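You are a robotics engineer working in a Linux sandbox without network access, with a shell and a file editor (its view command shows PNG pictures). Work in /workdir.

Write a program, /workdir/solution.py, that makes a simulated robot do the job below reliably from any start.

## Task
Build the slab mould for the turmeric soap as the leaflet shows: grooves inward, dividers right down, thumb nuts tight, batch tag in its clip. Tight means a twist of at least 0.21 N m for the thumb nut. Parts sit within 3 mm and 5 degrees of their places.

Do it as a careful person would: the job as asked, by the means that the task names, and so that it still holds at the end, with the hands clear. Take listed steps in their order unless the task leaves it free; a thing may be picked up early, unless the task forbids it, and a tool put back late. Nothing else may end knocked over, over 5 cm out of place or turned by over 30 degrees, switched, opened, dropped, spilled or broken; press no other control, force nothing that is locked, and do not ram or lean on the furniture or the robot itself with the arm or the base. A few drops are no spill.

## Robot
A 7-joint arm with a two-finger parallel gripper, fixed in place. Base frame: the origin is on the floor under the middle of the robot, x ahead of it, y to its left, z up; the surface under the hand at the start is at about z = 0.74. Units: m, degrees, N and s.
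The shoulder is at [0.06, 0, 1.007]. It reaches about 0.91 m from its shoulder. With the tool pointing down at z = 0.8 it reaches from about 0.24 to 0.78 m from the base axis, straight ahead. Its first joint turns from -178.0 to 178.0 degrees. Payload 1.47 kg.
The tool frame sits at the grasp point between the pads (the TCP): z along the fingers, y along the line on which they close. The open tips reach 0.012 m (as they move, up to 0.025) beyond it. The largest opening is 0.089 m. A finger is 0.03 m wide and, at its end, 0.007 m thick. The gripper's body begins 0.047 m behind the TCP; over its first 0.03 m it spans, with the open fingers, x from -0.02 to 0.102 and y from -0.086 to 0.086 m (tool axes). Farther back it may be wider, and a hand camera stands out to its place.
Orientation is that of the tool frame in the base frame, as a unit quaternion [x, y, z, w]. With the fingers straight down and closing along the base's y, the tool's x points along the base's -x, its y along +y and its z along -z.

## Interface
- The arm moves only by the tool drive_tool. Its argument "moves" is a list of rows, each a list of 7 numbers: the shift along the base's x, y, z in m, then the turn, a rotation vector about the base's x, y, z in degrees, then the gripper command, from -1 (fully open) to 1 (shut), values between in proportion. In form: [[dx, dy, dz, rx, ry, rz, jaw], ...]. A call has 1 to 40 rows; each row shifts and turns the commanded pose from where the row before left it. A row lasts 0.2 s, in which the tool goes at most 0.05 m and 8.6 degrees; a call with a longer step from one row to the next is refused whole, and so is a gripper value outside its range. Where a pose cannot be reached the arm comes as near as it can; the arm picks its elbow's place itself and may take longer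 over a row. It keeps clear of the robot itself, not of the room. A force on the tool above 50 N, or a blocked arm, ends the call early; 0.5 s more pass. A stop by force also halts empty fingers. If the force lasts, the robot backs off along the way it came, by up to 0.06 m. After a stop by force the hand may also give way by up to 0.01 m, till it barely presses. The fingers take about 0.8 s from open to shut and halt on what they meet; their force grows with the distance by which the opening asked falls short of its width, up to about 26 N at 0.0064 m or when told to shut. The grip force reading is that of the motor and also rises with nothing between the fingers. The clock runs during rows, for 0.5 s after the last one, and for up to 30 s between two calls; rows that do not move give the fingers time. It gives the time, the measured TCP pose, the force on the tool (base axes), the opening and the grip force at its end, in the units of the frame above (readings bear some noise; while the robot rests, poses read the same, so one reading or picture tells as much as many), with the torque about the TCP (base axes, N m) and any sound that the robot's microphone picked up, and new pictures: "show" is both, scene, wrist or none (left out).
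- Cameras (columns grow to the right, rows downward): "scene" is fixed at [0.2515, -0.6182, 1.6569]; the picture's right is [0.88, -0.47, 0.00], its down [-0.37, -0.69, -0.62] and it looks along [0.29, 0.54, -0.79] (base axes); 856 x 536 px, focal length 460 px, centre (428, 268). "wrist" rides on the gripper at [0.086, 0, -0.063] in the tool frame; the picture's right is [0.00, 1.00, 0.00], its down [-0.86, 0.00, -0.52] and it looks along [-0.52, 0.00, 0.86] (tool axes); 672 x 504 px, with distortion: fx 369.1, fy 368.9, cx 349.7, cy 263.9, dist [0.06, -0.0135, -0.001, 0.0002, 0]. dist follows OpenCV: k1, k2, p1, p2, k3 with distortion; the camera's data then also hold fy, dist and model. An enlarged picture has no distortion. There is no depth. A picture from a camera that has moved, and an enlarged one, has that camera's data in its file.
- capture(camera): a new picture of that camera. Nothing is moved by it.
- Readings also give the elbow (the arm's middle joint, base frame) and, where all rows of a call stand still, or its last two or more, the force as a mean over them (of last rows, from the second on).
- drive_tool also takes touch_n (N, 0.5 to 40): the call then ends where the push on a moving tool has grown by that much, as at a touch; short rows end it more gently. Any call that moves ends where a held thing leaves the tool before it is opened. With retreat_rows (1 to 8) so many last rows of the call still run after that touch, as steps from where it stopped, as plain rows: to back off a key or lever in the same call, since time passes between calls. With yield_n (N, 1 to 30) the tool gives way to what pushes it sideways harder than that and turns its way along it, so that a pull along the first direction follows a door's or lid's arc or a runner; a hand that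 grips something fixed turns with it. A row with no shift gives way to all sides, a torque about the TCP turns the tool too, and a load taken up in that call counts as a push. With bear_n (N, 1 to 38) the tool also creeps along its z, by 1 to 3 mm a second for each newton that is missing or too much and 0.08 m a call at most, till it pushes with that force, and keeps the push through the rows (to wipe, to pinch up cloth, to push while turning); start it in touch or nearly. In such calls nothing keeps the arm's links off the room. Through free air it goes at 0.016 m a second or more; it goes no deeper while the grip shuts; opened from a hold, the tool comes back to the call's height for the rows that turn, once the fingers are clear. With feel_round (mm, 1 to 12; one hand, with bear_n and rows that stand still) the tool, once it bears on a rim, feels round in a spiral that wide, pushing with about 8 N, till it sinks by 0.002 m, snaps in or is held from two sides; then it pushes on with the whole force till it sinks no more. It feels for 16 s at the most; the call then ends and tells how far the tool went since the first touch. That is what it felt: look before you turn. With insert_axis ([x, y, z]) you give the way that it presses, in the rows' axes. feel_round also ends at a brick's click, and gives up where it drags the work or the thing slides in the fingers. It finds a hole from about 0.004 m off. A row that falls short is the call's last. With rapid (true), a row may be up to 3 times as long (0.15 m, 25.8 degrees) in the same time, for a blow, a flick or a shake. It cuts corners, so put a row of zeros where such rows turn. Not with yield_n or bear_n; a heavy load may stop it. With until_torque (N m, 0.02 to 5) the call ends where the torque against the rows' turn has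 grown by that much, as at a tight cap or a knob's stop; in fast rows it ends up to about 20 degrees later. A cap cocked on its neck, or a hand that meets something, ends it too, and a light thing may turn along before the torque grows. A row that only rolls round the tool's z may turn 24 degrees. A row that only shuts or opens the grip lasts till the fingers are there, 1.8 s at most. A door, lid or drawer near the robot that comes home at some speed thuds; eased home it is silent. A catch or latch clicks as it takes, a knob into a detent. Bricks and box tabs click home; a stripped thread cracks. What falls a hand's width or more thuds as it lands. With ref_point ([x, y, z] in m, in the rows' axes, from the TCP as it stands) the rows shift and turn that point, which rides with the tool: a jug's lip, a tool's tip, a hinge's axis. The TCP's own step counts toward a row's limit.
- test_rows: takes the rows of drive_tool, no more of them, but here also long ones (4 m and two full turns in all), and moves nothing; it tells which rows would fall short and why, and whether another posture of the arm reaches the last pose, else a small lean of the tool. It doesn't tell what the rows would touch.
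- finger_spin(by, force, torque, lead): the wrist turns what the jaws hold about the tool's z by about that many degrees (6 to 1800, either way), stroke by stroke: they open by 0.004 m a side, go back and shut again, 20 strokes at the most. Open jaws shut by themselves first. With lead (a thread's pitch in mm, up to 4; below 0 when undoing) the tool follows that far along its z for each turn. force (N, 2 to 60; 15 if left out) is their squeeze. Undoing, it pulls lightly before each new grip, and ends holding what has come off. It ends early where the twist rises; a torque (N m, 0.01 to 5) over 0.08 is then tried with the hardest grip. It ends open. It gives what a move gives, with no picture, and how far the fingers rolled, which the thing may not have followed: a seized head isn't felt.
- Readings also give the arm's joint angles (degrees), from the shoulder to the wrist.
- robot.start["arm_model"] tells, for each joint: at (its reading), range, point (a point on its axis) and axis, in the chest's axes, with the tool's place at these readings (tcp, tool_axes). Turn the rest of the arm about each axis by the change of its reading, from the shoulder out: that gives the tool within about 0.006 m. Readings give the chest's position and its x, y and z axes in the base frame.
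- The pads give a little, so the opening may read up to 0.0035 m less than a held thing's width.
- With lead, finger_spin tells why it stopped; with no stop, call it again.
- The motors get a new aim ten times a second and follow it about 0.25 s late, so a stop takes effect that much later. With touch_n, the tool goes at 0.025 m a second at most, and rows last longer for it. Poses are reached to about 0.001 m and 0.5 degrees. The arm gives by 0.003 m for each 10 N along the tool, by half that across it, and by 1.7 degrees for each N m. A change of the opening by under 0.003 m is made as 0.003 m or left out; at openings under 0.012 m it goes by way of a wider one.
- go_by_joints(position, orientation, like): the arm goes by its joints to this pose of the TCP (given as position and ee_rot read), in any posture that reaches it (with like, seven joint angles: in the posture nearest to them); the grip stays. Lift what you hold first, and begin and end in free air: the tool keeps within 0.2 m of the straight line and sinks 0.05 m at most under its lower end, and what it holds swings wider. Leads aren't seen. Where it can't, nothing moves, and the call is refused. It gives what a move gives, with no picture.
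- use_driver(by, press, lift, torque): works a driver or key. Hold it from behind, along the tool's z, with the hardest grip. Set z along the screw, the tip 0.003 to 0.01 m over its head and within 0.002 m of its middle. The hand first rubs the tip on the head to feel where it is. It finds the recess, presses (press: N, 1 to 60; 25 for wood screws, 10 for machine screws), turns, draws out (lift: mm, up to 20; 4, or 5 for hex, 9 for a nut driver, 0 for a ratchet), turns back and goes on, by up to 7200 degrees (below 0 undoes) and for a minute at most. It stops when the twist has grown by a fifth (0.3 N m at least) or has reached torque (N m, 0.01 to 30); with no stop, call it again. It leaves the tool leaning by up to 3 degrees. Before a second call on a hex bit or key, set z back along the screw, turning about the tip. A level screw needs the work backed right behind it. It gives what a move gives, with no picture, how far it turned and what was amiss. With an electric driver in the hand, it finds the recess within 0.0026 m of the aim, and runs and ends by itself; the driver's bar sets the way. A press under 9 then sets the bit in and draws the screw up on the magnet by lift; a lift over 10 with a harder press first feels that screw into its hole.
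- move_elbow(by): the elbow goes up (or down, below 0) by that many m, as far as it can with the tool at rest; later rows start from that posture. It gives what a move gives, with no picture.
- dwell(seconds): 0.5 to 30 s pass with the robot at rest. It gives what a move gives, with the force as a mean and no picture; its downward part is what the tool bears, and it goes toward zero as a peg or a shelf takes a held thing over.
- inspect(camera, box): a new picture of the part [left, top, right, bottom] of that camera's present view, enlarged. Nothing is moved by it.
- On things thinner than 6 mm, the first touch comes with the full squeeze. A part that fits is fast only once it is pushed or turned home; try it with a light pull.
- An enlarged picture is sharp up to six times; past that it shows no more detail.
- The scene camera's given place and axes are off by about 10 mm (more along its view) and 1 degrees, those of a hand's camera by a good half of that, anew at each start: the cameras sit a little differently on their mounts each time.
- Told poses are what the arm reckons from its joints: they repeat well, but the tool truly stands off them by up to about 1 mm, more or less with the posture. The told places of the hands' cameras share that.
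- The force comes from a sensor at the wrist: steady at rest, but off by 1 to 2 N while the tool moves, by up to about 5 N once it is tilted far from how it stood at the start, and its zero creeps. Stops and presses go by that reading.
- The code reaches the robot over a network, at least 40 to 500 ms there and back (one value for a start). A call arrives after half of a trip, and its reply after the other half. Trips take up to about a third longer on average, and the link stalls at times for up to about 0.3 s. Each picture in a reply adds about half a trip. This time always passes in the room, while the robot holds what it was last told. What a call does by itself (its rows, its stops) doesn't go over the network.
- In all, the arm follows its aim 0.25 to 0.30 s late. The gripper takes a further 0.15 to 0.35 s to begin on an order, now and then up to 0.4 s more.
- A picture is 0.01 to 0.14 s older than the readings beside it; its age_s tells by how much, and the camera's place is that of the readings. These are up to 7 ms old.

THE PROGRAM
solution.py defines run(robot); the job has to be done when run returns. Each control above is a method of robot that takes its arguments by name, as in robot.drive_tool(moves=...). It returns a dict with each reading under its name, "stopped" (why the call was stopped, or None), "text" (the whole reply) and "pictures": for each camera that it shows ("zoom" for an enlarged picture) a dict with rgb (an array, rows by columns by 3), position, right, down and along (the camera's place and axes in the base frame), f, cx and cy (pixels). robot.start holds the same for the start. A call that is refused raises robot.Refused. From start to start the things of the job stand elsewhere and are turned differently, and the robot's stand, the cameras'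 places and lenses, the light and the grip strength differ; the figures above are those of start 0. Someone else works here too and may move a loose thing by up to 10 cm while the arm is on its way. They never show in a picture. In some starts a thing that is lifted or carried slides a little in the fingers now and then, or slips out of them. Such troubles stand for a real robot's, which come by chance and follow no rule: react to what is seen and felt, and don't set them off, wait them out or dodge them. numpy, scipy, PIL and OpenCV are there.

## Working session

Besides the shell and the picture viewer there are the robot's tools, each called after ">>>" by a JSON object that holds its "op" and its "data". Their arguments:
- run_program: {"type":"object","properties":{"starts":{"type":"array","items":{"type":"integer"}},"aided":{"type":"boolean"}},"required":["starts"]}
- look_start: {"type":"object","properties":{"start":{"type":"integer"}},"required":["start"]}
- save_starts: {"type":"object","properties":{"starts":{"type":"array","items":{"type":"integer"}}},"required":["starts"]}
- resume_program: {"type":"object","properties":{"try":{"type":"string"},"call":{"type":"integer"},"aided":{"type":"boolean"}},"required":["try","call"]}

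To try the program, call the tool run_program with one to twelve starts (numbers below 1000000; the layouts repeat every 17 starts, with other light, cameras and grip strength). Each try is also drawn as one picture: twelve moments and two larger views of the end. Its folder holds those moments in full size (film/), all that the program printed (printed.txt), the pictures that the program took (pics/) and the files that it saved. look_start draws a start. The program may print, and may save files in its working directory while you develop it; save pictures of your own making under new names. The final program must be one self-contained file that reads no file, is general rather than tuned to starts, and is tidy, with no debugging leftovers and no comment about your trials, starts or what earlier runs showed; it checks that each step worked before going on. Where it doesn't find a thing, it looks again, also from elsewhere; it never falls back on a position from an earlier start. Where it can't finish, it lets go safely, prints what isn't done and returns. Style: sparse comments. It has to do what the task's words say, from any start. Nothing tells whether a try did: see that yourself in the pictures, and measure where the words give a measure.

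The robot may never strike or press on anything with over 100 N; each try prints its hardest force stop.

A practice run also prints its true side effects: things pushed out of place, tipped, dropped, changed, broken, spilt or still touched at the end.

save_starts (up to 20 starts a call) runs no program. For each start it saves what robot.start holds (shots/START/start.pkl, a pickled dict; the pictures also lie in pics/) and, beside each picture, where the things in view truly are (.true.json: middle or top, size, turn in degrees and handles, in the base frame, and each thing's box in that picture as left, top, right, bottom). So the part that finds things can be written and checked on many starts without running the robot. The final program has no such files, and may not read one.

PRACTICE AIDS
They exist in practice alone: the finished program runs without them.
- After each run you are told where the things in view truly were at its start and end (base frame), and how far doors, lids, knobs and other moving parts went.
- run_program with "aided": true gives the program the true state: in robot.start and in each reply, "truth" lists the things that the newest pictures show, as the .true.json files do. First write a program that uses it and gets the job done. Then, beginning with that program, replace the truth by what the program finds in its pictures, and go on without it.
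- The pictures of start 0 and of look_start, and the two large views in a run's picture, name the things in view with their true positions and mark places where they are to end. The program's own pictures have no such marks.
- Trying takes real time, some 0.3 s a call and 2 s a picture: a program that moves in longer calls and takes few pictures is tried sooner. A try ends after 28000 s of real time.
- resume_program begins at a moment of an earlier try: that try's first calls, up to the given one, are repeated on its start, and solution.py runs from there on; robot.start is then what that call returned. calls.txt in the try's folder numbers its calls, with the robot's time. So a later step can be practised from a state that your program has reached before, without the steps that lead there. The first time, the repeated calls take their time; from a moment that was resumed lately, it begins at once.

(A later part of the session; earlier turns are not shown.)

```bash
cd /workdir && cat src/f_plan.py src/g_job.py
```

```text
# ---------------------------------------------------------------- places and grips

ACROSS = rot(EZ, np.pi / 2)
PLACES = {
    "long wall": [pose([0, 0.0884, 0.025], rot(EZ, np.pi)), pose([0, -0.0884, 0.025])],
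    "short wall": [pose([0.114, 0, 0.025], ACROSS), pose([-0.114, 0, 0.025], ACROSS.T)],
    "long divider": [pose([0, y * MM, 0.025]) for y in (27, -27)],
    "cross divider": [pose([x * MM, 0, 0.025], ACROSS) for x in CROSSINGS],
    "clamp bar": [pose([x * MM, 0, 0.056], ACROSS) for x in (-134, 134)],
    "thumb nut": [pose(p + 0.0705 * EZ) for p in STUDS],
    "batch tag": [pose([0, -0.11, 0.041])],
}
ENTRY = {"long wall": 0.073, "short wall": 0.05, "long divider": 0.05, "cross divider": 0.05,
         "clamp bar": 0.023, "thumb nut": 0.011, "batch tag": 0.0136}
RACK_BLOCKS = {"long wall": 0.095, "short wall": 0.055, "long divider": 0.09, "cross divider": 0.055, "batch tag": 0.0}
DEPTHS = {"clamp bar": (10,), "thumb nut": (13,), "batch tag": (28, 20)}
PITCHES = (0, 10, -10, 20, -20, 28, -28, 36, -36, 45, -45)
TRAY = TABLE + 0.008


class Grip:
    """A way to hold a part: the tool's pose G in the part's frame."""

    def __init__(self, G, width, cost, spare=0.014):
        self.G, self.width, self.cost = G, width, cost
        self.opening = width + spare
        self.path = [G]


def grip_from(side, height, width, yaw, pitch, depth, offset, cost, spare=0.014):
    """Fingers down onto the face that the rotation side turns up, their lowest corner depth below it."""
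    R, corner = hand(yaw * DEG, pitch * DEG), 0.015 * abs(np.sin(pitch * DEG))
    tip = np.array([offset, 0, height - depth + corner]) + R[:, 2] * [1, 1, 0] * max(0.0, depth - corner) / 2
    G = pose(R=side) @ pose(tip - R[:, 2] * tip_reach(width), R)
    return Grip(G, width, cost + 3 * abs(pitch * DEG) + 25 * abs(offset), spare)


def offsets(part, far=False):
    """Places along a part to hold it at; far from its middle it cannot be carried, only pulled."""
    if part.kind in ("thumb nut", "batch tag"):
        return [0.0]
    limit = part.shape.half[0] - 0.02 if far else 0.03 if part.kind == "long wall" else 0.045
    return sorted({s * x for x in np.arange(0, limit + 1e-6, 0.015) for s in (1, -1)})


def top_grips(part, far=False):
    """Grips from the top, by the thickness, with which a part can be put in."""
    half, nut = part.shape.half, part.kind == "thumb nut"
    ways = product(range(0, 360, 45 if nut else 180), [0] if nut else PITCHES,
                   enumerate(DEPTHS.get(part.kind, (36, 28, 18))), offsets(part, far), (0.014, 0.007))
    return [grip_from(np.eye(3), half[2], 2 * half[1], yaw, pitch, depth * MM, offset, 0.4 * rank + (spare < 0.01), spare)
            for yaw, pitch, (rank, depth), offset, spare in ways]


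def tipped(part, angle, side):
    """The turn that tips a part's top toward its +y, about its bottom edge on the given side."""
    R, foot = rot(EX, -angle * DEG), part.shape.half * [0, side, -1]
    return pose(foot - R @ foot, R)


def leaning_grips(part):
    """Grips on a standing wall with the hand aslant: the wall tips toward it as the fingers shut."""
    grips = []
    for angle, yaw, pitch in product((8, -8, 15, -15), (0, 180), PITCHES):
        half = part.shape.half
        grip = grip_from(np.eye(3), half[2], 2 * half[1], yaw, pitch, 0.028, 0, 1.5 + abs(angle) / 8, 0.036)
        grip.path = [tipped(part, angle, np.sign(angle)) @ grip.G]
        grips.append(grip)
    return grips


def flat_grips(part, far=False):
    """Grips across a plate that lies on its face."""
    half, up = part.shape.half, np.sign(part.T[2, 1])
    depth = 2 * half[1] + (0.002 if half[1] < 0.003 else -0.002)
    side, middle = rot(EX, -up * np.pi / 2), 0.0
    if part.kind == "batch tag":
        side, middle = np.array([EZ, np.cross(up * EY, EZ), up * EY]).T, 0.022
    return [grip_from(side, half[1], 0.05, yaw, pitch, depth, offset + middle, 0)
            for yaw in (0, 180) for pitch in (PITCHES if half[1] > 0.003 else PITCHES[:3]) for offset in offsets(part, far)]


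def lever_grips(part):
    """Grips by the thickness on a flat plate with air under its top edge: the slanting fingers pinch it and tip it up."""
    half, up = part.shape.half, np.sign(part.T[2, 1])
    corner = half * [0, -up, 1]
    grips = []
    for angle, depth, yaw, pitch in product((20, 30, 40, 46), (0.022, 0.018, 0.014), (0, 180), (0, 15, -15)):
        sin, cos = np.sin(angle * DEG), np.cos(angle * DEG)
        raised = tipped(part, up * angle, -up)
        grip = grip_from(np.eye(3), half[2], 2 * half[1], yaw, pitch, depth, 0, angle / 20 - depth * 60 + 1)
        pinch = (grip.width + depth * sin) / cos
        grip.opening = pinch + 0.008
        back = tip_reach(grip.width) - tip_reach(pinch)
        under = corner - apply(raised, corner) + up * raised[:3, 1] * ((pinch - grip.width) / 2 - 0.001)
        grip.path = [shifted(raised @ grip.G, under) @ pose(back * EZ), raised @ grip.G]
        if (depth + grip.width * sin) / cos < 0.045:
            grips.append(grip)
    return grips


def nut_grips(part):
    """Grips on a nut in any posture, closing level and across its axis."""
    axis = part.T[:3, 2]
    yaws = [heading(-axis), heading(axis)] if abs(axis[2]) < 0.98 else np.radians(range(0, 360, 45))
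    grips = []
    for yaw, pitch in product(yaws, PITCHES):
        R = hand(yaw, pitch * DEG)
        tip = part.p + R[:, 2] * 0.004
        tip[2] = max(tip[2], lowest(part.T, part.shape.boxes) + 0.002 + 0.015 * abs(np.sin(pitch * DEG)))
        slant = np.arccos(np.clip(-R[:, 2] @ axis, -1, 1)) - max(0, np.arccos(axis[2]) - np.pi / 2)
        grips.append(Grip(inv(part.T) @ pose(tip - R[:, 2] * tip_reach(0.028), R), 0.028, 4 * (pitch * DEG) ** 2 + 6 * slant ** 2))
    return grips


def rotvec_to_upright(T):
    axis = np.cross(T[:3, 2], EZ)
    return (unit(axis) if norm(axis) > 0.02 else T[:3, 0]) * np.arccos(np.clip(T[2, 2], -1, 1))


def lowest(T, boxes):
    return (apply(T, boxes.mean(1))[:, 2] - (boxes[:, 1] - boxes[:, 0]) / 2 @ np.abs(T[2, :3])).min()


def shelves(part, mould):
    """Poses on the half-built mould, in its frame, at which a flat plate has air under its top edge."""
    kind, half = part.kind, part.shape.half
    flat = rot(EX, np.sign(part.T[2, 1]) * np.pi / 2)
    if kind == "batch tag":
        return [pose([s * 0.130, y, 0.062 + half[1]], rot(EZ, yaw) @ flat) for s in (-1, 1) for y in (0, 0.02, -0.02)
                for yaw in (np.pi / 2, -np.pi / 2) if (rot(EZ, yaw) @ flat)[0, 2] * s > 0]
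    lines = [(np.array([0, 0, 0.05]), EY)]
    if "wall" in kind:
        lines = []
        for wall in (other for other in mould if other.kind == "long wall"):
            low, middle = (-0.12, 0.105) if kind == "long wall" else (-0.052, half[0])
            side = np.array([1, np.sign(wall.place[1, 3]), 1])
            slope = unit(np.array([0, 0.0794 - low, 0.05]))
            lines.append(((low * EY + slope * middle) * side, slope * side))
    poses = []
    for (middle, slope), x, way in product(lines, np.arange(-6, 7) * 0.011, (1, -1)):
        along = slope * way
        face = np.cross(EX, slope * np.sign(slope[1]))
        poses.append(pose(middle + x * EX + face * half[1], np.array([along, np.cross(face, along), face]).T @ flat))
    return poses


def surroundings(site, parts):
    """What the hand keeps clear of besides the parts: the leaflet, the bench's end and the racks' blocks."""
    room = [Part("leaflet", site @ pose([0, 0.17, -0.02], rot(EX, -20 * DEG)), blocks([[(-0.25, 0, 0), (0.25, 0.1, 0.35)]])),
            Part("bench end", site, blocks([[(-1.0, -0.3, -0.02), (-0.63, 0.5, 0.8)]]))]
    for part in parts:
        if part.kind in RACK_BLOCKS and part.T[2, 2] > 0.999 and lowest(part.T, part.shape.hull) > TABLE + 0.005:
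            x, (_, y, z) = RACK_BLOCKS[part.kind], part.shape.half
            pairs = [[(s * x - 0.009, -y - 0.008, -z), (s * x + 0.009, y + 0.008, 0.016 - z)] for s in (-1, 1)]
            room.append(Part("rack", part.T, blocks(pairs)))
    return room


# ---------------------------------------------------------------- the job

CLEAR = TABLE + 0.125
TORQUE = 0.32
THREAD = 0.008
FIT = 0.0028
SLOT_THROAT = 0.0221
SLIDES = (0.0, 0.008, 0.016, 0.024)
CLOSE = ((-0.08, -0.03, 50), (0.08, -0.03, -50), (0, 0.03, 0))
SWEEP = [((0, -0.06, 0.38), (0, -0.06, 0), 0)] + [
    ((side * x, y, z), (side * to_x, to_y, 0), 0) for side in (-1, 1)
    for (x, y, z), (to_x, to_y) in (((0.19, -0.07, 0.36), (0.30, -0.06)), ((0.34, -0.15, 0.33), (0.34, -0.16)),
                                    ((0.47, -0.07, 0.36), (0.42, -0.06)), ((0.35, 0.03, 0.37), (0.37, 0.02)))]


class Job:
    def __init__(self, robot):
        self.robot, self.arm, self.lens = robot, Arm(robot), Lens()
        self.base = self.site = None
        self.mould, self.loose, self.room = [], [], []
        self.held = self.grip = self.taken_at = self.lost_at = None

    @property
    def parts(self):
        return self.mould + self.loose

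    def free_places(self, kind):
        return [place for place in PLACES[kind]
                if not any(part.kind == kind and norm(part.place[:3, 3] - place[:3, 3]) < 0.01 for part in self.mould)]

    def placings(self, kind):
        """The free places with every turn in which a part may sit there, each with a cost."""
        count = 1 if "wall" in kind else 8 if kind == "thumb nut" else 2
        return [(0.6 * rank * (kind == "long wall"), place @ pose(R=rot(EZ, 2 * np.pi * k / count)))
                for rank, place in enumerate(self.free_places(kind)) for k in range(count)]

    # ------------------------------------------------------------ moving about

    def raised(self, T):
        low = lowest(T, hand_boxes(self.arm.opening))
        if self.held:
            low = min(low, lowest(T @ inv(self.grip.G), self.held.shape.hull))
        return self.arm.within_reach(shifted(T, max(0, CLEAR - low) * EZ))

    def travel(self, T):
        """Goes to T, or to above it, at a height that clears everything."""
        arm = self.arm
        for _ in range(3):
            start, end = self.raised(arm.aim), self.raised(T)
            stop = arm.move(start, *[self.raised(P) for P in arm.line(start, end, 0.034, 7 * DEG)], step=0.045, turn=8.4 * DEG, rest=2)
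            self.check_hold()
            if not stop and apart(arm.T, end) < 0.006:
                arm.elbow_up()
                return self.check_hold()
            log('   travel short', mm(inv(end) @ arm.T), arm.reply['joint angles'])  # dev
            arm.aim = arm.T
            arm.move(self.raised(shifted(arm.aim, 0.1 * EZ)))
            arm.unwind()
            arm.elbow_up()
        raise Trouble("the arm does not get to its place")

    def check_hold(self):
        if self.held and self.arm.opening < min(self.grip.width - 0.002, 0.8 * self.grip.width):
            log('   DROPPED', self.arm.T[:3, 3] * 1e3)  # dev
            self.held, self.lost_at = None, self.arm.T[:3, 3]
            raise Surprise("the part slipped out")

    def creep(self, T, touch=6.0, step=0.005):
        """Moves to T until it touches something; returns how far it is left from T."""
        stop = self.arm.move(T, step=step, touch_n=touch, rest=1)
        self.check_hold()
        return norm(self.arm.T[:3, 3] - T[:3, 3]) + 1e-6 if stop else 0.0

    def release(self):
        """Takes the push off what is held, lets go and draws back."""
        arm = self.arm
        arm.shift((arm.T[2, 3] - arm.aim[2, 3]) * EZ, rest=3)
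        self.held = None
        arm.grip(self.grip.width + 0.008)
        self.withdraw()

    def withdraw(self):
        self.arm.move(self.arm.within_reach(self.arm.aim @ pose(-0.055 * EZ)), step=0.015)

    # ------------------------------------------------------------ looking

    def look(self):
        picture = self.robot.inspect(camera="wrist", box=[0, 0, 672, 504])
        keep(self, picture)  # dev
        if self.held:
            self.held.T = self.arm.T @ inv(self.grip.G)
        return View(picture["pictures"]["zoom"], self.arm.T, self.arm.opening, self.lens)

    def peer(self, eye, target, yaw=0, frame=None):
        """A picture from eye toward target, both in the base's frame, from as near as the arm gets."""
        frame = self.base.T if frame is None else frame
        eye, target = apply(frame, [eye, target])
        for _ in range(3):
            along = unit(target - eye)
            down = unit(np.cross(along, rot(EZ, yaw * DEG) @ frame[:3, 0]))
            T = self.arm.within_reach(pose(eye, np.array([np.cross(down, along), down, along]).T) @ inv(CAMERA))
            eye = apply(T, CAMERA[:3, 3])
        if not self.held:
            self.arm.jaw = jaw_for(0.005)
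        self.travel(T)
        self.arm.rest(2)
        return self.look()

    def search_base(self):
        views = []
        for bearing in np.radians([-35, 10, 55, 100, -80]):
            self.travel(pose(self.arm.shoulder * [1, 1, 0] + rot(EZ, bearing) @ [0.42, 0, 1.15], hand(bearing, 40 * DEG)))
            self.arm.rest(2)
            views.append(self.look())
            if len(views) >= 3:
                if self.base is None:
                    self.lens.cast = colour_cast(views)
                T = find_base(views)
                if T is not None:
                    return T
        raise Trouble("the mould base is not to be seen")

    def begin(self):
        """Finds the base, and with its liner the true seat of the camera."""
        arm = self.arm
        arm.jaw = jaw_for(0.005)
        arm.shift(max(0, 1.1 - arm.aim[2, 3]) * EZ)
        arm.unwind()
        arm.elbow_up()
        for _ in range(3):
            self.lens.seat = np.eye(4)
            T = self.search_base()
            self.base = Part("base", T)
            views = [self.peer(eye, (0, -0.01, 0), yaw) for eye, yaw in
                     (((0.11, -0.04, 0.22), -100), ((0.1, 0.03, 0.25), -20), ((0, 0, 0.3), 0),
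                      ((-0.1, 0.03, 0.25), 20), ((-0.11, -0.04, 0.22), 100))]
            for windows in ((16, 12, 10, 8), (10, 8, 6, 5), (4, 3, 2.5), (2.5, 1.5, 1, 1)):
                support = calibrate(self.lens, self.base, [], views, windows)
            log('cal %.2f' % support, 'seat', mm(self.lens.seat), 'base', mm(inv(T) @ self.base.T))  # dev
            if support > 0.8:
                self.mould = [self.base, Part("clip", self.base.T)]
                self.site, self.lens.blur = self.base.T, blur_of(self.base, views)
                return views
        raise Trouble("the mould base cannot be measured")

    def track_mould(self, views, span=0.004):
        """Follows the mould by small moves; tells whether the views bear it out."""
        before = [part.T for part in self.mould]
        others = self.parts + [self.held] * bool(self.held)
        search(self.mould, views, others, {0: span, 1: span})
        if span > 0.005:
            for spans in ({0: 0.004, 5: 0.04}, {1: 0.004, 5: 0.02}, {0: 0.003, 1: 0.003}):
                search(self.mould, views, others, spans)
        support, count = refine(self.mould, views, others, [2, 2, 0.5, 0.03, 0.03, 0.5])
        log('   mould %.2f %d' % (support, count), mm(inv(before[0]) @ self.base.T))  # dev
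        if support > 0.62 and count > 15:
            return True
        for part, T in zip(self.mould, before):
            part.T = T
        return False

    def overview(self):
        """A picture of the whole mould, wherever it has got to."""
        for _ in range(3):
            view = self.peer((0, -0.02, 0.29), (0, -0.045, 0))
            if self.track_mould([view]) or self.track_mould([view], 0.015):
                return view
            nudge(self.mould, untwist(inv(self.base.T) @ self.search_base()))
        raise Trouble("the mould is not to be made out")

    def survey(self, kind, first=()):
        """Finds all loose parts anew, and looks closer until those of this kind are among them.

        With the first views of the base, the camera's seat is fitted once more to all that is found.
        """
        earlier, self.loose = self.loose, []
        wanted = {name: len(self.free_places(name)) for name in PLACES}
        views = [self.overview()] + [self.peer(*sight, frame=self.site) for sight in SWEEP]
        if first:
            earlier = find_parts(views, self.mould, wanted)
            calibrate(self.lens, self.base, earlier, first + views, (2.5, 1.5, 1.5, 1, 1))
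            self.mould[1].T = self.base.T
        spots = [apply(self.site, [x, y, 0]) for x in (0.33, -0.38, 0) for y in (-0.12, 0.06)]
        if self.lost_at is not None:
            spots.insert(0, np.r_[self.lost_at[:2], self.site[2, 3]])
        studied = []
        for _ in range(12):
            earlier = self.loose = find_parts(views, self.mould, wanted, earlier)
            own = [part for part in self.loose if part.kind == kind]
            doubts = [part.p for part in own if part.support < SURE]
            if len(own) < wanted[kind]:
                doubts += spots
            doubts = [p for p in doubts if all(norm((p - other)[:2]) > 0.05 for other in studied)]
            if not doubts:
                break
            studied.append(doubts[0])
            views += self.study(doubts[0], 0.25)
        self.lost_at = None
        self.room = self.room or surroundings(self.site, self.loose)
        log('survey', ' '.join('%s%s%.0f' % (p.kind[0], p.kind.split()[1][0], p.support * 100) for p in self.loose), len(views), 'seat', mm(self.lens.seat), usage())  # dev
```

```bash
cd /workdir && sed -n 1,290p src/h_build.py
```

```text
    def study(self, p, height=0.22):
        """Three close pictures of a spot."""
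        spot = apply(inv(self.site), p)
        return [self.peer(spot + [x, y, height], spot - 0.02 * EY, yaw, self.site) for x, y, yaw in CLOSE]

    def examine(self, kind, T):
        """Measures a loose part that is at about T from close by, and lists it."""
        part = measure(kind, [T], self.study(T[:3, 3]), self.parts)
        log('   examined %.2f' % part.support, mm(inv(T) @ part.T), part.T[2, :3] * 100)  # dev
        if part.support < CREDIBLE:
            self.lost_at = T[:3, 3]
            raise Surprise(f"the {kind} is not where it was thought to be")
        part.examined = True
        self.loose.append(part)

    def locate(self, part):
        """Checks from above that a part is still where it was, and corrects its place."""
        view, before = self.look(), part.T
        group = [Part("frame", pose(part.p, rot(EZ, heading(part.T[:3, 0])))), part]
        if part.shape.half[0] > 0.05:
            search(group, [view], self.parts, {1: 0.006, 5: 0.03})
        search(group, [view], self.parts, {0: 0.006, 1: 0.002 if part.shape.half[0] > 0.05 else 0.006})
        support, count = refine(group, [view], self.parts, [3, 3, 0.3, 0.05, 0.05, 2])
        log('   locate %.2f %d' % (support, count), mm(inv(before) @ part.T))  # dev
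        if support < 0.65 * part.support:
            raise Surprise(f"the {part.kind} has moved")

    def fit_held(self, view, shifts, play=0.7):
        """The best fit of the held part after one of the shifts (slide in m, swing in degrees); play is its doubt along itself, in mm."""
        tool, part = self.arm.T, self.held
        along = unit(np.cross(tool[:3, 1], EZ))
        pads = pose(apply(tool, 0.01 * EZ), np.array([along, tool[:3, 1], np.cross(along, tool[:3, 1])]).T)
        yaw = 10 if part.kind == "thumb nut" else 0.2
        fits = []
        for shift in shifts:
            trial = Part(part.kind, part.T)
            group = [Part("frame", pads), trial]
            if shift:
                nudge(group, [0, 0, -shift[0], 0, shift[1] * DEG, 0])
                search(group, [view], self.parts, {2: 0.005, 4: 3 * DEG})
            if shift or play > 1:
                search(group, [view], self.parts, {0: 2 * play * MM, 2: 0.002 if shift else 0.0005})
            trial.support, _ = refine(group, [view], self.parts, [play, 0.3, 3 if shift else 0.4, 0.1, 1.5 if shift else 0.3, yaw])
            fits.append((trial.support - (0.06 + 1.5 * abs(shift[0]) + 0.002 * abs(shift[1]) if shift else 0), trial))
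        score, trial = max(fits, key=lambda fit: fit[0])
        log('   in hand', np.array([fit[0] for fit in fits[:5]]) * 100, '%.2f' % trial.support, mm(inv(pads) @ trial.T @ inv(part.T) @ pads))  # dev
        return trial

    def measure_hold(self, view, play=0.7):
        """Finds how the held part now sits in the fingers, in which it may have slid or swung."""
        part = self.held
        trial = self.fit_held(view, [None] + [(slide, 0) for slide in SLIDES], play)
        if trial.support < max(part.support - 0.12, 0.68):
            trial = self.fit_held(view, [None, *product(SLIDES, (0, 5, -5, 10, -10, 16, -16, 23, -23))], 3.5)
        part.T, self.grip.G = trial.T, inv(trial.T) @ self.arm.T

    # ------------------------------------------------------------ planning

    def is_clear(self, T, opening, part):
        """Whether the hand at T keeps clear of the table, the room and all parts but this one."""
        boxes = hand_boxes(opening)
        near = [other for other in self.parts if other is not part and norm(other.p - T[:3, 3]) < 0.4]
        return lowest(T, boxes) > TABLE - 0.003 and all(
            gap(T, boxes, other.T, other.shape.hull) > 0.0015 for other in near + self.room)

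    def can_work(self, part, T, path, opening, lift):
        """Whether the hand can follow the path of a grip on the part at T, coming along its fingers, and rise by lift."""
        arm, poses = self.arm, [T @ G for G in path]
        start = poses[0]
        return (start[2, 2] < -0.3 and all(arm.reaches(P) for P in (*poses, shifted(poses[-1], lift * EZ)))
                and gap(start, hand_boxes(opening), T, part.shape.boxes) > 0.001
                and self.is_clear(start, opening, part) and self.is_clear(start @ pose(-0.035 * EZ), opening, part)
                and (abs(start[2, 1]) < 0.1 or arm.posture(start)[1] < 0.002))

    def choose(self, part, grips, goals, lift):
        """The easiest grip with which the part can be taken and brought to one of the goals, and that goal's number."""
        arm, able, options = self.arm, {}, []
        for grip in grips:
            start = part.T @ grip.path[0]
            if arm.reaches(start):
                options += [(grip.cost + cost + max(abs(arm.swivel(start)), abs(arm.swivel(T @ grip.G))), k, grip)
                            for k, (cost, T) in enumerate(goals)]
        for _, k, grip in sorted(options, key=lambda option: option[0]):
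            if grip not in able:
                able[grip] = self.can_work(part, part.T, grip.path, grip.opening, min(lift, 0.03))
            if able[grip] and self.can_work(part, goals[k][1], [grip.G], grip.width + 0.008, lift):
                return grip, k
        return None

    def plan(self, part):
        """A grip and a place for a part that can be put in as it stands or lies."""
        kind, leaning = part.kind, abs(part.T[2, 1]) > 0.3 and part.kind not in ("clamp bar", "thumb nut")
        if kind == "thumb nut" and part.T[2, 2] < 0.99:
            return None
        places = self.placings(kind)
        goals = [(cost, self.base.T @ place) for cost, place in places]
        for _ in range(1 + (leaning and "wall" in kind)):
            grips = (lever_grips(part) if leaning else []) + (self.standing_grips(part) if abs(part.T[2, 1]) < 0.85 else [])
            choice = self.choose(part, grips, goals, ENTRY[kind] + 0.03)
            if choice:
                return choice[0], places[choice[1]][1]
            if leaning and "wall" in kind:
                part.T = part.T @ END_OVER_END
        return None

    def standing_grips(self, part):
        racked = any(other.kind == "rack" and apart(other.T, part.T) < 0.005 for other in self.room)
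        return top_grips(part) + (leaning_grips(part) if "wall" in part.kind and not racked else [])

    # ------------------------------------------------------------ taking and setting down

    def pick(self, part, grip, lift=0.03):
        arm = self.arm
        arm.jaw = jaw_for(grip.opening)
        self.travel(part.T @ grip.path[0] @ pose(-0.02 * EZ))
        self.locate(part)
        path = [part.T @ G for G in grip.path]
        near = arm.within_reach(path[0] @ pose(-0.04 * EZ))
        arm.move(self.raised(near))
        short = self.creep(near, step=0.02) or self.creep(path[0], step=0.01)
        if short > 0.008:
            self.withdraw()
            raise Surprise("the fingers met something")
        if not short and lowest(path[0], hand_boxes(grip.width)) < lowest(part.T, part.shape.hull) + 0.001 and len(path) == 1:
            short = self.creep(shifted(path[0], -0.003 * EZ), touch=3, step=0.002)
        if short:
            arm.move(shifted(arm.T, (tip_reach(grip.width) - tip_reach(grip.opening) + 0.0004) * EZ))
        arm.grip(0)
        for T in path[1:]:
            arm.move(T, step=0.002, rest=3)
        log('   gripped %.1f short %.1f' % (arm.opening * 1e3, short * 1e3))  # dev
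        if abs(arm.opening - grip.width + 0.001) > min(0.004, 0.6 * grip.width):
            arm.grip(grip.opening)
            self.withdraw()
            raise Surprise(f"the fingers missed the {part.kind}")
        astray = untwist(inv(arm.T) @ path[-1])
        grip.G = grip.G @ inv(twist(astray * [1, 0, 1, 0, 1, 0]))
        self.loose.remove(part)
        self.held, self.grip, self.taken_at = part, grip, part.T
        upright = apart(grip.path[-1], grip.G) < 0.008
        trial = self.fit_held(self.look(), [None] if upright else [None, (0, 0), (0.006, 0), (-0.006, 0)], 2 if upright else 4)
        part.support, grip.G = trial.support, inv(trial.T) @ arm.T
        if lift and self.creep(shifted(arm.aim, lift * EZ), touch=12, step=0.01):
            self.release()
            raise Surprise(f"the {part.kind} is caught")

    def set_down(self, goal):
        """Lowers the held part onto whatever is under the goal, and lets go."""
        part, arm = self.held, self.arm
        self.travel(shifted(goal @ self.grip.G, 0.03 * EZ))
        self.creep(arm.within_reach(shifted(goal @ self.grip.G, 0.025 * EZ)), step=0.02)
        self.creep(shifted(goal @ self.grip.G, -0.012 * EZ), touch=4, step=0.003)
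        self.leave(shifted(goal, min(0, (arm.T @ inv(self.grip.G))[2, 3] - goal[2, 3]) * EZ))

    def leave(self, T):
        """Lets go of the held part, which is at about T, and measures it there."""
        kind = self.held.kind
        self.release()
        self.examine(kind, T)

    def transfer(self, part, grips, goals):
        choice = self.choose(part, grips, goals, 0.03)
        if choice:
            self.pick(part, choice[0])
            self.set_down(goals[choice[1]][1])
        return bool(choice)

    def is_vacant(self, part, T):
        return all(gap(T, part.shape.hull, other.T, other.shape.hull) > 0.003
                   for other in self.parts[1:] + self.room if other is not part)

    def shelve(self, part):
        """Lays a plate that lies flat where a finger gets under its edge."""
        goals, levers = [], sorted(lever_grips(part), key=lambda grip: grip.cost)
        for shelf in shelves(part, self.mould):
            T = self.base.T @ shelf
            if self.is_vacant(part, shifted(T, 0.012 * EZ)) and gap(T, part.shape.hull, self.base.T, self.base.shape.hull[1:]) > 0.008:
                grip = next((grip for grip in levers if self.can_work(part, T, grip.path, grip.opening + 0.002, 0.03)), None)
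                if grip:
                    goals.append((grip.cost + 3 * norm(shelf[:2, 3]), T))
        log('   shelves', len(goals))  # dev
        return self.transfer(part, flat_grips(part), goals)

    def pull(self, part):
        """Draws a long part along its length toward the robot."""
        way = np.sign(part.T[:3, 0] @ (self.arm.shoulder - part.p))
        grips = flat_grips(part, True) if abs(part.T[2, 1]) > 0.85 else top_grips(part, True)
        for length in (0.12, 0.08, 0.05):
            step = unit(part.T[:3, 0] * [1, 1, 0]) * way * length
            goal = shifted(part.T, step)
            if self.is_vacant(part, goal):
                choice = self.choose(part, grips, [(0, goal)], 0)
                if choice:
                    self.pick(part, choice[0], lift=0)
                    self.creep(shifted(self.arm.aim, step + 0.002 * EZ), touch=8, step=0.005)
                    self.leave(shifted(self.arm.T @ inv(self.grip.G), -0.002 * EZ))
                    return True
        return False

    def rearrange(self, part):
        """Brings a part that cannot be put in as it is into a better posture or nearer; tells whether it could."""
        kind = part.kind
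        if kind == "thumb nut":
            spots = [rack.p * [1, 1, 0] + (TRAY + 0.0085) * EZ for rack in self.room if rack.kind == "rack" and rack.shape.hull[1, 0, 0] > 0]
            spots = [p for p in spots if all(norm(p - other.p) > 0.06 for other in self.loose if other is not part)]
            tilt = rotvec_to_upright(part.T)
            turn = Rotation.from_rotvec(tilt * min(1, 90 * DEG / max(norm(tilt), 1e-6))).as_matrix() @ part.T[:3, :3]
            goals = [(2 * abs(norm(p[:2]) - 0.5), pose(p + 0.0055 * EZ * (norm(tilt) > 100 * DEG), rot(EZ, yaw * DEG) @ turn))
                     for p in spots for yaw in range(0, 360, 45)]
            return self.transfer(part, nut_grips(part), goals)
        if abs(part.T[2, 1]) > 0.7 and kind != "clamp bar":
            return self.shelve(part) or self.pull(part)
        middle = self.base.T @ pose(part.shape.half[2] * EZ)
        goals = [(0, middle), (0, middle @ HALF_TURN)] if "wall" in kind and self.is_vacant(part, middle) else []
        return self.transfer(part, self.standing_grips(part), goals) or self.pull(part)

    # ------------------------------------------------------------ putting in

    def guides(self, kind, place):
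        """The parts of the mould whose grooves or slots take a part at this place."""
        kinds = ("long wall", "short wall", "long divider") if "wall" in kind or "divider" in kind else ()
        return [part for part in self.mould if part.kind in kinds and abs(part.place[:3, 0] @ place[:3, 0]) < 0.5]

    def target(self, kind, place):
        """Where a part belongs, given where the grooves and slots that take it truly stand."""
        goal, ends, slots = self.base.T @ place, [], []
        for guide in self.guides(kind, place):
            along = (guide.place[:3, 3] - place[:3, 3]) @ place[:3, 0]
            point = apply(inv(goal) @ guide.T @ inv(guide.place) @ place, along * EX)
            (ends if "wall" in guide.kind else slots).append(point * [1, 1, 0])
        if len(ends) < 2:
            return goal
        first, last = sorted(ends, key=lambda point: point[0])
        middle = (first + last) / 2
        if slots:
            middle = middle + np.clip((np.mean(slots, axis=0) - middle) * [1, 0.5, 0], -0.001, 0.001)
        return goal @ pose(middle, rot(EZ, heading(last - first)))

    def hover(self, place, play):
        """Brings the held part over its place and measures both; returns the pose at which it belongs."""
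        arm, kind = self.arm, self.held.kind
        self.travel(shifted(self.base.T @ place @ self.grip.G, (ENTRY[kind] + 0.018) * EZ))
        for _ in range(3):
            before = self.grip.G
            self.creep(shifted(self.base.T @ place @ before, (ENTRY[kind] + 0.018) * EZ), step=0.02)
            arm.rest()
            self.check_hold()
            view = self.look()
            self.measure_hold(view, play)
            if self.track_mould([view]) or self.track_mould([view], 0.012):
                for guide in self.guides(kind, place):
                    refine([guide], [view], self.parts + [self.held], [0.3, 0.3, 0, 0, 0, 0.15])
            if apart(before, self.grip.G) < 0.006:
                break
            arm.shift(0.02 * EZ)
        return self.target(kind, place)

    def lower(self, goal, heights, touch=8):
        """Brings the held part down by stages, averaging out the arm's lag; tells whether it came freely to the last stage."""
        arm = self.arm
        for stage, height in enumerate(heights, 1):
            arm.aim = arm.between(arm.aim, arm.T, 1 / stage)
            stop = arm.move(shifted(goal @ self.grip.G, height * EZ), step=0.003, turn=DEG, rest=4, touch_n=touch)
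            log('   lower', mm(inv(shifted(goal, height * EZ)) @ arm.T @ inv(self.grip.G)))  # dev
            self.check_hold()
            if stop:
                break
        return stage == len(heights)

    def enter(self, goal):
        """Feels the held part into the first millimetres of its guides."""
        arm, entry, free = self.arm, ENTRY[self.held.kind], self.arm.load
        if not self.lower(goal, entry + np.array([0.011, 0.005, -0.006])):
            return False
        for radius in (0.0012, 0.002, 0.0028, None):
            force, torque = arm.load - free
            log('   load %.1f %.2f' % (force, torque))  # dev
            if force < 2.5 and abs(torque) < 0.1 and self.height_left(goal, look=True) < entry - 0.003:
                return True
            if radius is None:
                return False
            turn = np.arange(1, 13) * np.pi / 6
            eight = np.c_[np.sin(turn), np.sin(2 * turn), -turn / turn[-1] * 0.0012 / radius] * radius
            arm.drive([shifted(arm.aim, goal[:3, :3] @ step) for step in eight])
            arm.shift(-0.002 * EZ * (force < 6), step=0.001, rest=4)
            self.check_hold()

    def height_left(self, goal, look=False):
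        """How far the held part is above its seat; after a look, its higher end."""
```

```bash
cd /workdir && sed -n 290,530p src/h_build.py; cat dev/prelude.py dev/run_all.py dev/run_drop.py dev/mk.sh
```

```text
        """How far the held part is above its seat; after a look, its higher end."""
        if look:
            self.measure_hold(self.look())
        ends = self.held.shape.half * [[-1, 0, 0], [1, 0, 0]] * look
        left = (apply(self.arm.T @ inv(self.grip.G), ends) - apply(goal, ends))[:, 2].max()
        log('   left %.1f' % (left * 1e3))  # dev
        return left

    def interlock(self, goal):
        """Pecks round with the held cross divider until its slots and those of the long dividers take each other."""
        arm = self.arm
        self.creep(shifted(goal @ self.grip.G, (SLOT_THROAT + 0.006) * EZ), touch=6)
        free = arm.load
        for peck in range(14):
            spot = goal @ pose(rot(EZ, 2.4 * peck) @ EX * np.sqrt(peck) * [0.00055, 0.00035, 0]) @ self.grip.G
            arm.move(pose([*spot[:2, 3], arm.aim[2, 3]], spot[:3, :3]), rest=1)
            stop = self.creep(shifted(spot, (SLOT_THROAT - 0.003) * EZ), touch=4, step=0.001)
            force, torque = arm.load - free
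            log('   peck %.1f %.2f' % (force, torque), mm(inv(goal) @ arm.T @ inv(self.grip.G))[:3])  # dev
            if not stop and force < 2 and abs(torque) < 0.06:
                return True
            arm.shift((arm.T[2, 3] + 0.0012 - arm.aim[2, 3]) * EZ, rest=1)
            if peck % 4 == 2:
                arm.move(*[shifted(arm.aim, goal[:3, 0] * s) for s in (0.0028, -0.0028, 0)], step=0.001)
                self.measure_hold(self.look())
        return False

    def sink(self, goal):
        """Pushes the held part down to its seat, levelling and shaking it where it sticks."""
        arm = self.arm
        # A firm push would make the tag spring aslant as it is let go.
        push, step = (3, 0.001) if self.held.kind == "batch tag" else (8, 0.005)
        for attempt in range(4):
            T = arm.T @ inv(self.grip.G)
            tilt = rotvec(goal[:3, :3] @ T[:3, :3].T) @ goal[:3, 1]
            if abs(tilt) > 0.7 * DEG:
                swing = pose(T[:3, 3], rot(goal[:3, 1], tilt)) @ pose(-T[:3, 3])
                arm.move(swing @ arm.aim, turn=DEG)
            self.creep(shifted(arm.aim, ((goal @ self.grip.G)[2, 3] - 0.012 - arm.aim[2, 3]) * EZ), push, step)
            if self.height_left(goal) < 0.0015 or self.height_left(goal, look=True) < 0.002:
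                return True
            shakes = np.array([(0, 1), (0, -1), (0, 0), (1, 0), (-1, 0), (0, 0)]) * 0.0006 * (attempt + 2)
            arm.drive([shifted(arm.aim, goal[:3, :2] @ shake) for shake in np.repeat(shakes, 2, axis=0)])
        return self.height_left(goal) < min(0.02, ENTRY[self.held.kind] / 2)

    def onto_stud(self, goal):
        """Lowers the held nut until it rests on the start of the thread."""
        arm = self.arm
        if not self.lower(goal, (0.022, 0.015, 0.0), touch=6):
            return False
        if self.height_left(goal) > THREAD:
            arm.drive([arm.aim] * 3, bear_n=8, feel_round=3)
            log('   felt', arm.reply['text'][arm.reply['text'].rfind(']]') + 2:])  # dev
            arm.aim = arm.T
            self.check_hold()
        return any(0.002 < self.height_left(goal, look) < THREAD for look in (False, True))

    def spin(self, by):
        """Turns the nut between the fingers; tells whether its twist rose to the torque asked for."""
        arm = self.arm
        arm.reply = self.robot.finger_spin(by=by, lead=1.0, torque=TORQUE)
        arm.aim, arm.jaw = arm.T, jaw_for(0.038)
        log('   spin', arm.reply['text'][arm.reply['text'].rfind(']]') + 2:].replace('\n', '; '), 'z %.1f' % (arm.T[2, 3] * 1e3))  # dev
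        return "rose to the torque" in (arm.reply["stopped"] or "")

    def tighten(self, goal):
        """Runs the held nut down its stud until it is twice in a row found tight."""
        arm, tight = self.arm, 0
        arm.shift((arm.T[2, 3] - arm.aim[2, 3] - 0.001) * EZ)
        self.held = None
        seat = goal[2, 3] + 0.0085 - 0.012 + tip_reach(0.028)
        for _ in range(8):
            tight = tight + 1 if self.spin(90 if tight else 1800) else 0
            if tight == 2 or "nothing" in (arm.reply["stopped"] or ""):
                break
            self.creep(pose([*goal[:2, 3], seat], hand(heading(arm.aim[:3, 0]))), step=0.002)
        arm.grip(0.042)
        arm.shift(0.06 * EZ, step=0.015)
        arm.unwind()
        if tight < 2:
            self.lost_at = goal[:3, 3]
            raise Surprise("the nut did not come tight")

    def put_in(self, place):
        """Puts the held part into its place and returns its pose there; puts it back if it will not go in."""
        part, arm = self.held, self.arm
        for attempt in range(5):
            goal = self.hover(place, 0.7 + min(attempt, 2))
            if not self.can_work(part, goal, [self.grip.G], self.grip.width + 0.004, ENTRY[part.kind]):  # dev
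                log('   CANNOT WORK')  # dev
            if part.kind == "thumb nut" and self.onto_stud(goal):
                self.tighten(goal)
                return goal
            if part.kind != "thumb nut" and self.enter(goal) and (part.kind != "cross divider" or self.interlock(goal)) and self.sink(goal):
                self.release()
                return goal
            log('   BACK OUT')  # dev
            rise = (goal @ self.grip.G)[2, 3] + ENTRY[part.kind] + 0.03 - arm.aim[2, 3]
            if self.creep(shifted(arm.aim, max(rise, 0.02) * EZ), touch=20):
                self.release()
                raise Surprise(f"the {part.kind} is stuck")
        self.set_down(self.taken_at)
        raise Surprise(f"the {part.kind} does not go in")

    # ------------------------------------------------------------ checking

    def register(self, view, part):
        """Takes the arm's small errors out of a view, by all of the mould but this part."""
        known, before = [other for other in self.mould if other is not part], self.base.T
        search(known, [view], self.parts, {0: 0.003, 1: 0.003})
        support, count = refine(known, [view], self.parts, [1.5, 1.5, 1, 0.2, 0.2, 0.3])
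        log('   register %.2f %d' % (support, count), mm(inv(before) @ self.base.T))  # dev
        back = before @ inv(self.base.T)
        view.told = back @ view.told
        for other in known:
            other.T = back @ other.T

    def misfit(self, part, views):
        """The part as the views show it, or None if they show it in its place."""
        others = [other for other in self.parts if other is not part]
        trial, nut = Part(part.kind, part.T), part.kind == "thumb nut"
        if nut:
            search([trial], views, others, {5: np.pi / 8})
        trial.support, count = refine([trial], views, others, [1, 1, 2, 0.5, 0.5, 10 if nut else 0.5])
        log('   check %.2f %d' % (trial.support, count), mm(inv(self.base.T @ part.place) @ trial.T))  # dev
        if trial.support < 0.75:
            starts = [shifted(part.T, z * EZ) for z in (0, 0.008, 0.018, 0.03)] + [part.T @ tipped(part, a, 0) for a in (6, -6)]
            trial = best_fit(part.kind, [trial.T] + starts, views, others, 0.6)
            log('   recheck %.2f' % trial.support, mm(inv(self.base.T @ part.place) @ trial.T))  # dev
        if trial.support > 0.55 and self.offset(trial, part.place) < FIT:
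            part.T = shifted(trial.T, (part.p[2] - trial.p[2]) * EZ) if nut else part.T
            return None
        return trial

    def offset(self, part, place):
        """How far the ends of a part's top are beside or above where they belong."""
        marks = part.shape.half * [[-1, 0, 1], [1, 0, 1]] * [part.kind != "thumb nut", 1, 1]
        return norm(np.maximum(apply(part.T, marks) - apply(self.base.T @ place, marks), [-1, -1, 0]), axis=1).max()

    def confirm(self, part):
        """Checks from above and aslant that a part is in its place, and measures where all others now stand."""
        self.mould.append(part)
        top, views = apply(part.place, part.shape.half[2] * EZ), [self.overview()]
        for side in (1, -1) if part.kind == "batch tag" else (1 if top[0] >= 0 else -1,):
            views.append(self.peer(top + [-0.08 * side, 0.08, 0.2], top + [0.025 * side, -0.025, 0], 45 * side))
        for other in self.mould[2:-1]:
            refine([other], views[:1], self.parts, [1, 1, 0, 0, 0, 10 if "nut" in other.kind else 0.4])
        for view in views:
            self.register(view, part)
        astray = self.misfit(part, views)
        if astray is None:
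            refine([part], views, self.parts, [1, 1, 0, 0, 0, 10 if "nut" in part.kind else 0.4])
            return
        log('   NOT IN PLACE')  # dev
        self.mould.remove(part)
        if astray.support < 0.62:
            self.lost_at = part.p
            raise Surprise(f"the {part.kind} is not in its place")
        self.loose.append(astray)

    # ------------------------------------------------------------ the whole job

    def adopt(self, part):
        """Takes a loose part that has come to sit in a free place as put in; a nut there is tightened. Tells whether it sat so."""
        nut = part.kind == "thumb nut"
        place = min((place for _, place in self.placings(part.kind)), key=lambda place: apart(self.base.T @ place, part.T))
        goal = self.base.T @ place
        if nut and norm((part.p - goal[:3, 3])[:2]) < 0.004 and part.T[2, 2] > 0.97 and part.p[2] > goal[2, 3] - 0.004:
            choice = self.choose(part, top_grips(part), [(0, goal)], 0.02)
            if not choice:
                return False
            self.pick(part, choice[0], lift=0)
            self.lower(goal, (0.0,), touch=6)
            self.tighten(goal)
        elif self.offset(part, place) < FIT and apart(goal, part.T) < 0.01:
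            self.loose.remove(part)
        else:
            return False
        log('# adopted', part.kind)  # dev
        part.T, part.place = self.target(part.kind, place), place
        self.confirm(part)
        return True

    def is_in_the_way(self, part):
        """Whether a loose part lies on the mould, or on another loose part."""
        space = self.base.shape.hull[:1] * [1, 1, 0] + [[0, 0, 0], [0, 0, 0.1]]
        return gap(self.base.T, space, part.T, part.shape.hull) < 0 or any(
            other.p[2] < part.p[2] and gap(part.T, part.shape.hull, other.T, other.shape.hull) < 0.001 for other in self.loose)

    def add(self, kind):
        """Puts in one part of this kind, or gets one ready for it."""
        for part in [part for part in self.loose if part.kind == kind and not part.examined]:
            if part.support < SURE or part.T[2, 2] < 0.98:
                self.loose.remove(part)
                self.examine(kind, part.T)
        parts = [part for part in self.loose if part.kind == kind]
        if not parts:
            raise Surprise(f"no {kind} is in sight")
        if any(self.adopt(part) for part in parts):
            return
        for group in ([part for part in parts if self.is_in_the_way(part)], parts):
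            plans = [(part, *plan) for part in group for plan in [self.plan(part)] if plan]
            if plans:
                part, grip, place = max(plans, key=lambda plan: abs(plan[1].G[0, 2]) - norm(plan[0].p - self.base.p) / 10)
                log('#', kind, apply(inv(self.site), part.p) * 1e3, part.T[2, :3] * 100, 'cost %.2f' % grip.cost, 'G', mm(grip.G)[:3], 'z', grip.G[:3, 2] * 100, '%.0fs' % self.arm.reply['time_s'])  # dev
                self.pick(part, grip)
                part.T, part.place = self.put_in(place), place
                return self.confirm(part)
            if group: log('# rearrange', kind, [(apply(inv(self.site), part.p) * 1e3, part.T[2, :3] * 100) for part in group])  # dev
            if any(self.rearrange(part) for part in group):
                return
        raise Surprise(f"there is no way to take the {kind}")

    def build(self):
        self.survey("long wall", self.begin())
        for kind in PLACES:
            setbacks = 0
            for _ in range(len(PLACES[kind]) + 16):
                if not self.free_places(kind):
                    break
                try:
                    self.add(kind)
                except Surprise as surprise:
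                    log('SURPRISE', surprise)  # dev
                    setbacks += 1
                    if setbacks > 6:
                        raise Trouble(str(surprise)) from None
                    self.survey(kind)
            if self.free_places(kind):
                raise Trouble(f"a {kind} does not stay in its place")

    def stand_clear(self):
        """Sets down anything still held, and lifts the hand clear."""
        arm = self.arm
        if self.held:
            arm.move(pose([*arm.aim[:2, 3], TABLE], arm.aim[:3, :3]), step=0.005, touch_n=4)
            self.release()
        arm.move(self.raised(shifted(arm.aim, 0.03 * EZ)))


import pickle, traceback, time, sys
np.set_printoptions(precision=1, suppress=True, linewidth=170)
LOG = open('log.txt', 'w'); TRACE = open('trace.txt', 'w'); SHOTS = open('shots.pkl', 'wb'); COUNT = [0]; LIMIT = 2600
def log(*a): print(*a, file=LOG, flush=True); print(*a, file=TRACE, flush=True)
def mm(T): return untwist(T) * [1e3, 1e3, 1e3, 57.3, 57.3, 57.3]
class Spy:
    def __init__(self, robot): self.r = robot; self.start = robot.start; self.Refused = robot.Refused; self.n = 0
    def __getattr__(self, name):
        def call(**k):
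            self.n += 1; r = getattr(self.r, name)(**k)
            if name not in ('inspect', 'capture'):
                f = sys._getframe(1); names = []
                while f and len(names) < 4: names.append(f.f_code.co_name); f = f.f_back
                z = Rotation.from_quat(r['ee_rot']).as_matrix()
                print('@%d %.0fs' % (self.n, r['time_s']), '<'.join(n for n in names if n not in ('drive', 'move')), np.array(r['position']) * 1e3, 'tilt', z[:2, 2] * 57.3, 'yaw %.1f' % (heading(z[:, 1]) * 57.3),
                      'F', np.array(r.get('mean force', r['wrist_force'])), 'M', np.array(r['ft_torque']) * 100, 'w %.1f' % (r['gripper_width'] * 1e3), (r['stopped'] or '')[:60], r.get('sound') or '', file=TRACE, flush=True)
            return r
        return call
def keep(job, reply):
    f = sys._getframe(2); name = f.f_code.co_name
    if name == 'peer': name = f.f_back.f_code.co_name
    pickle.dump(dict(reply['pictures']['zoom'], name=name, T=job.arm.T, w=job.arm.opening, truth=reply.get('truth'), seat=job.lens.seat, cast=job.lens.cast,
                     j=job.arm.reply['joint angles'], t=job.arm.reply['time_s'], held=job.held and (job.held.kind, job.grip.G),
                     parts=[(p.kind, p.T.copy(), p.place) for p in job.parts]), SHOTS); SHOTS.flush()
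    log('   [%d %s %.0fs]' % (COUNT[0], name, job.arm.reply['time_s'])); COUNT[0] += 1
    if job.arm.reply['time_s'] > LIMIT: raise RuntimeError('dev time limit')
def usage():
    import resource
    u = resource.getrusage(resource.RUSAGE_SELF); return 'cpu %.0fs mem %dMB' % (u.ru_utime + u.ru_stime, u.ru_maxrss // 1024)
def save_state(job, name='state'):
    P = lambda p: (p.kind, p.T, p.place, p.support, p.examined, None if p.kind in SHAPES else p.shape.boxes)
    a = job.arm
    pickle.dump(dict(lens=vars(job.lens), site=job.site, mould=[P(p) for p in job.mould], loose=[P(p) for p in job.loose], room=[P(p) for p in job.room],
                     arm={k: v for k, v in vars(a).items() if k not in ('robot', 'reply')}), open(name + '.pkl', 'wb'))
    log('STATE', name, 'call', job.robot.n)
def load_state(robot, path):
    s = pickle.load(open(path, 'rb')); job = Job.__new__(Job); job.robot = Spy(robot); job.lens = Lens(); vars(job.lens).update(s['lens'])
    job.arm = Arm.__new__(Arm); vars(job.arm).update(s['arm']); job.arm.robot = job.robot; job.arm.reply = robot.start
    def P(k, T, pl, sup, ex, boxes):
        p = Part(k, T, None if boxes is None else blocks(boxes)); p.place, p.support, p.examined = pl, sup, ex; return p
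    job.mould, job.loose, job.room = ([P(*x) for x in s[k]] for k in ('mould', 'loose', 'room'))
    job.base, job.site = job.mould[0], s['site']; job.held = job.grip = job.taken_at = job.lost_at = None
    return job
def spy_on(job, name, p, tag=''):
    """a zoomed scene picture round p, and the truth of the named thing nearest to p"""
    c = SCENE[0] = SCENE[0] or job.robot.capture(camera='scene')['pictures']['scene']
    d = np.array([c['right'], c['down'], c['along']]) @ (np.array(p) - c['position']); u, v = d[:2] / d[2] * c['f'] + [c['cx'], c['cy']]
    r = job.robot.inspect(camera='scene', box=[int(u - 80), int(v - 55), int(u + 80), int(v + 55)])
    t = [t for t in r.get('truth') or [] if name in t['name']]
    t = t and min(t, key=lambda t: norm(np.array(t['centre']) - p))
    log('   TRUTH', tag, t and (np.array(t['centre']) * 1e3, t['yaw'], t.get('tilt', 0)), 'F', np.array(job.arm.reply['wrist_force']), 'w %.1f' % (job.arm.opening * 1e3))
SCENE = [None]
def force_drops(job, which, rng):
    """dev only: opens the fingers part way into the carries whose numbers are listed"""
    travel, pick, n = job.travel, job.pick, [0, False]
    def my_pick(part, grip, lift=0.03):
        pick(part, grip, lift)
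        key = (part.kind, len(job.free_places(part.kind)))
        n[1] = lift > 0 and key in which and part.T[2, 2] > 0.9
        if n[1]: which.remove(key)
    def my_travel(T):
        if job.held and n[1]:
            n[1] = False; arm = job.arm
            start, end = job.raised(arm.aim), job.raised(T)
            poses = [arm.aim]
            for goal in [start] + [job.raised(P) for P in arm.line(start, end, 0.034, 7 * DEG)]: poses += arm.line(poses[-1], goal, 0.045, 8.4 * DEG)
            k = int(rng.integers(2, 7)); arm.drive(poses[1:k + 1]); arm.grip(job.grip.width + 0.01); arm.grip(0); log('# forced drop', job.held.kind, k); job.check_hold()
        travel(T)
    job.travel, job.pick = my_travel, my_pick
def run(robot):
    job = Job(Spy(robot))
    try:
        job.build(); job.overview(); log('DONE %.0fs' % job.arm.reply['time_s'], usage())
    except Exception:
        log(traceback.format_exc().strip())
def run(robot):
    job = Job(Spy(robot)); rng = np.random.default_rng(int(abs(robot.start['position'][0]) * 1e4 + robot.start['pictures']['wrist']['rgb'].sum()))
    global LIMIT; LIMIT = 1900
    force_drops(job, [('long wall', int(rng.integers(1, 3))), ('short wall', int(rng.integers(1, 3))), ('long divider', int(rng.integers(1, 3))), ('cross divider', int(rng.integers(2, 5)))], rng)
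    add = job.add
    def my_add(kind):
        if kind == 'clamp bar': raise SystemExit
        save_state(job, 's%d' % job.robot.n); add(kind)
    job.add = my_add
    try:
        job.build()
    except SystemExit:
        job.overview(); log('DONE %.0fs' % job.arm.reply['time_s'], usage())
    except Exception:
        log(traceback.format_exc().strip())
#!/bin/bash
cd /workdir && cat src/*.py dev/prelude.py dev/run_${1:-all}.py > solution.py && python -m py_compile solution.py && echo built
```

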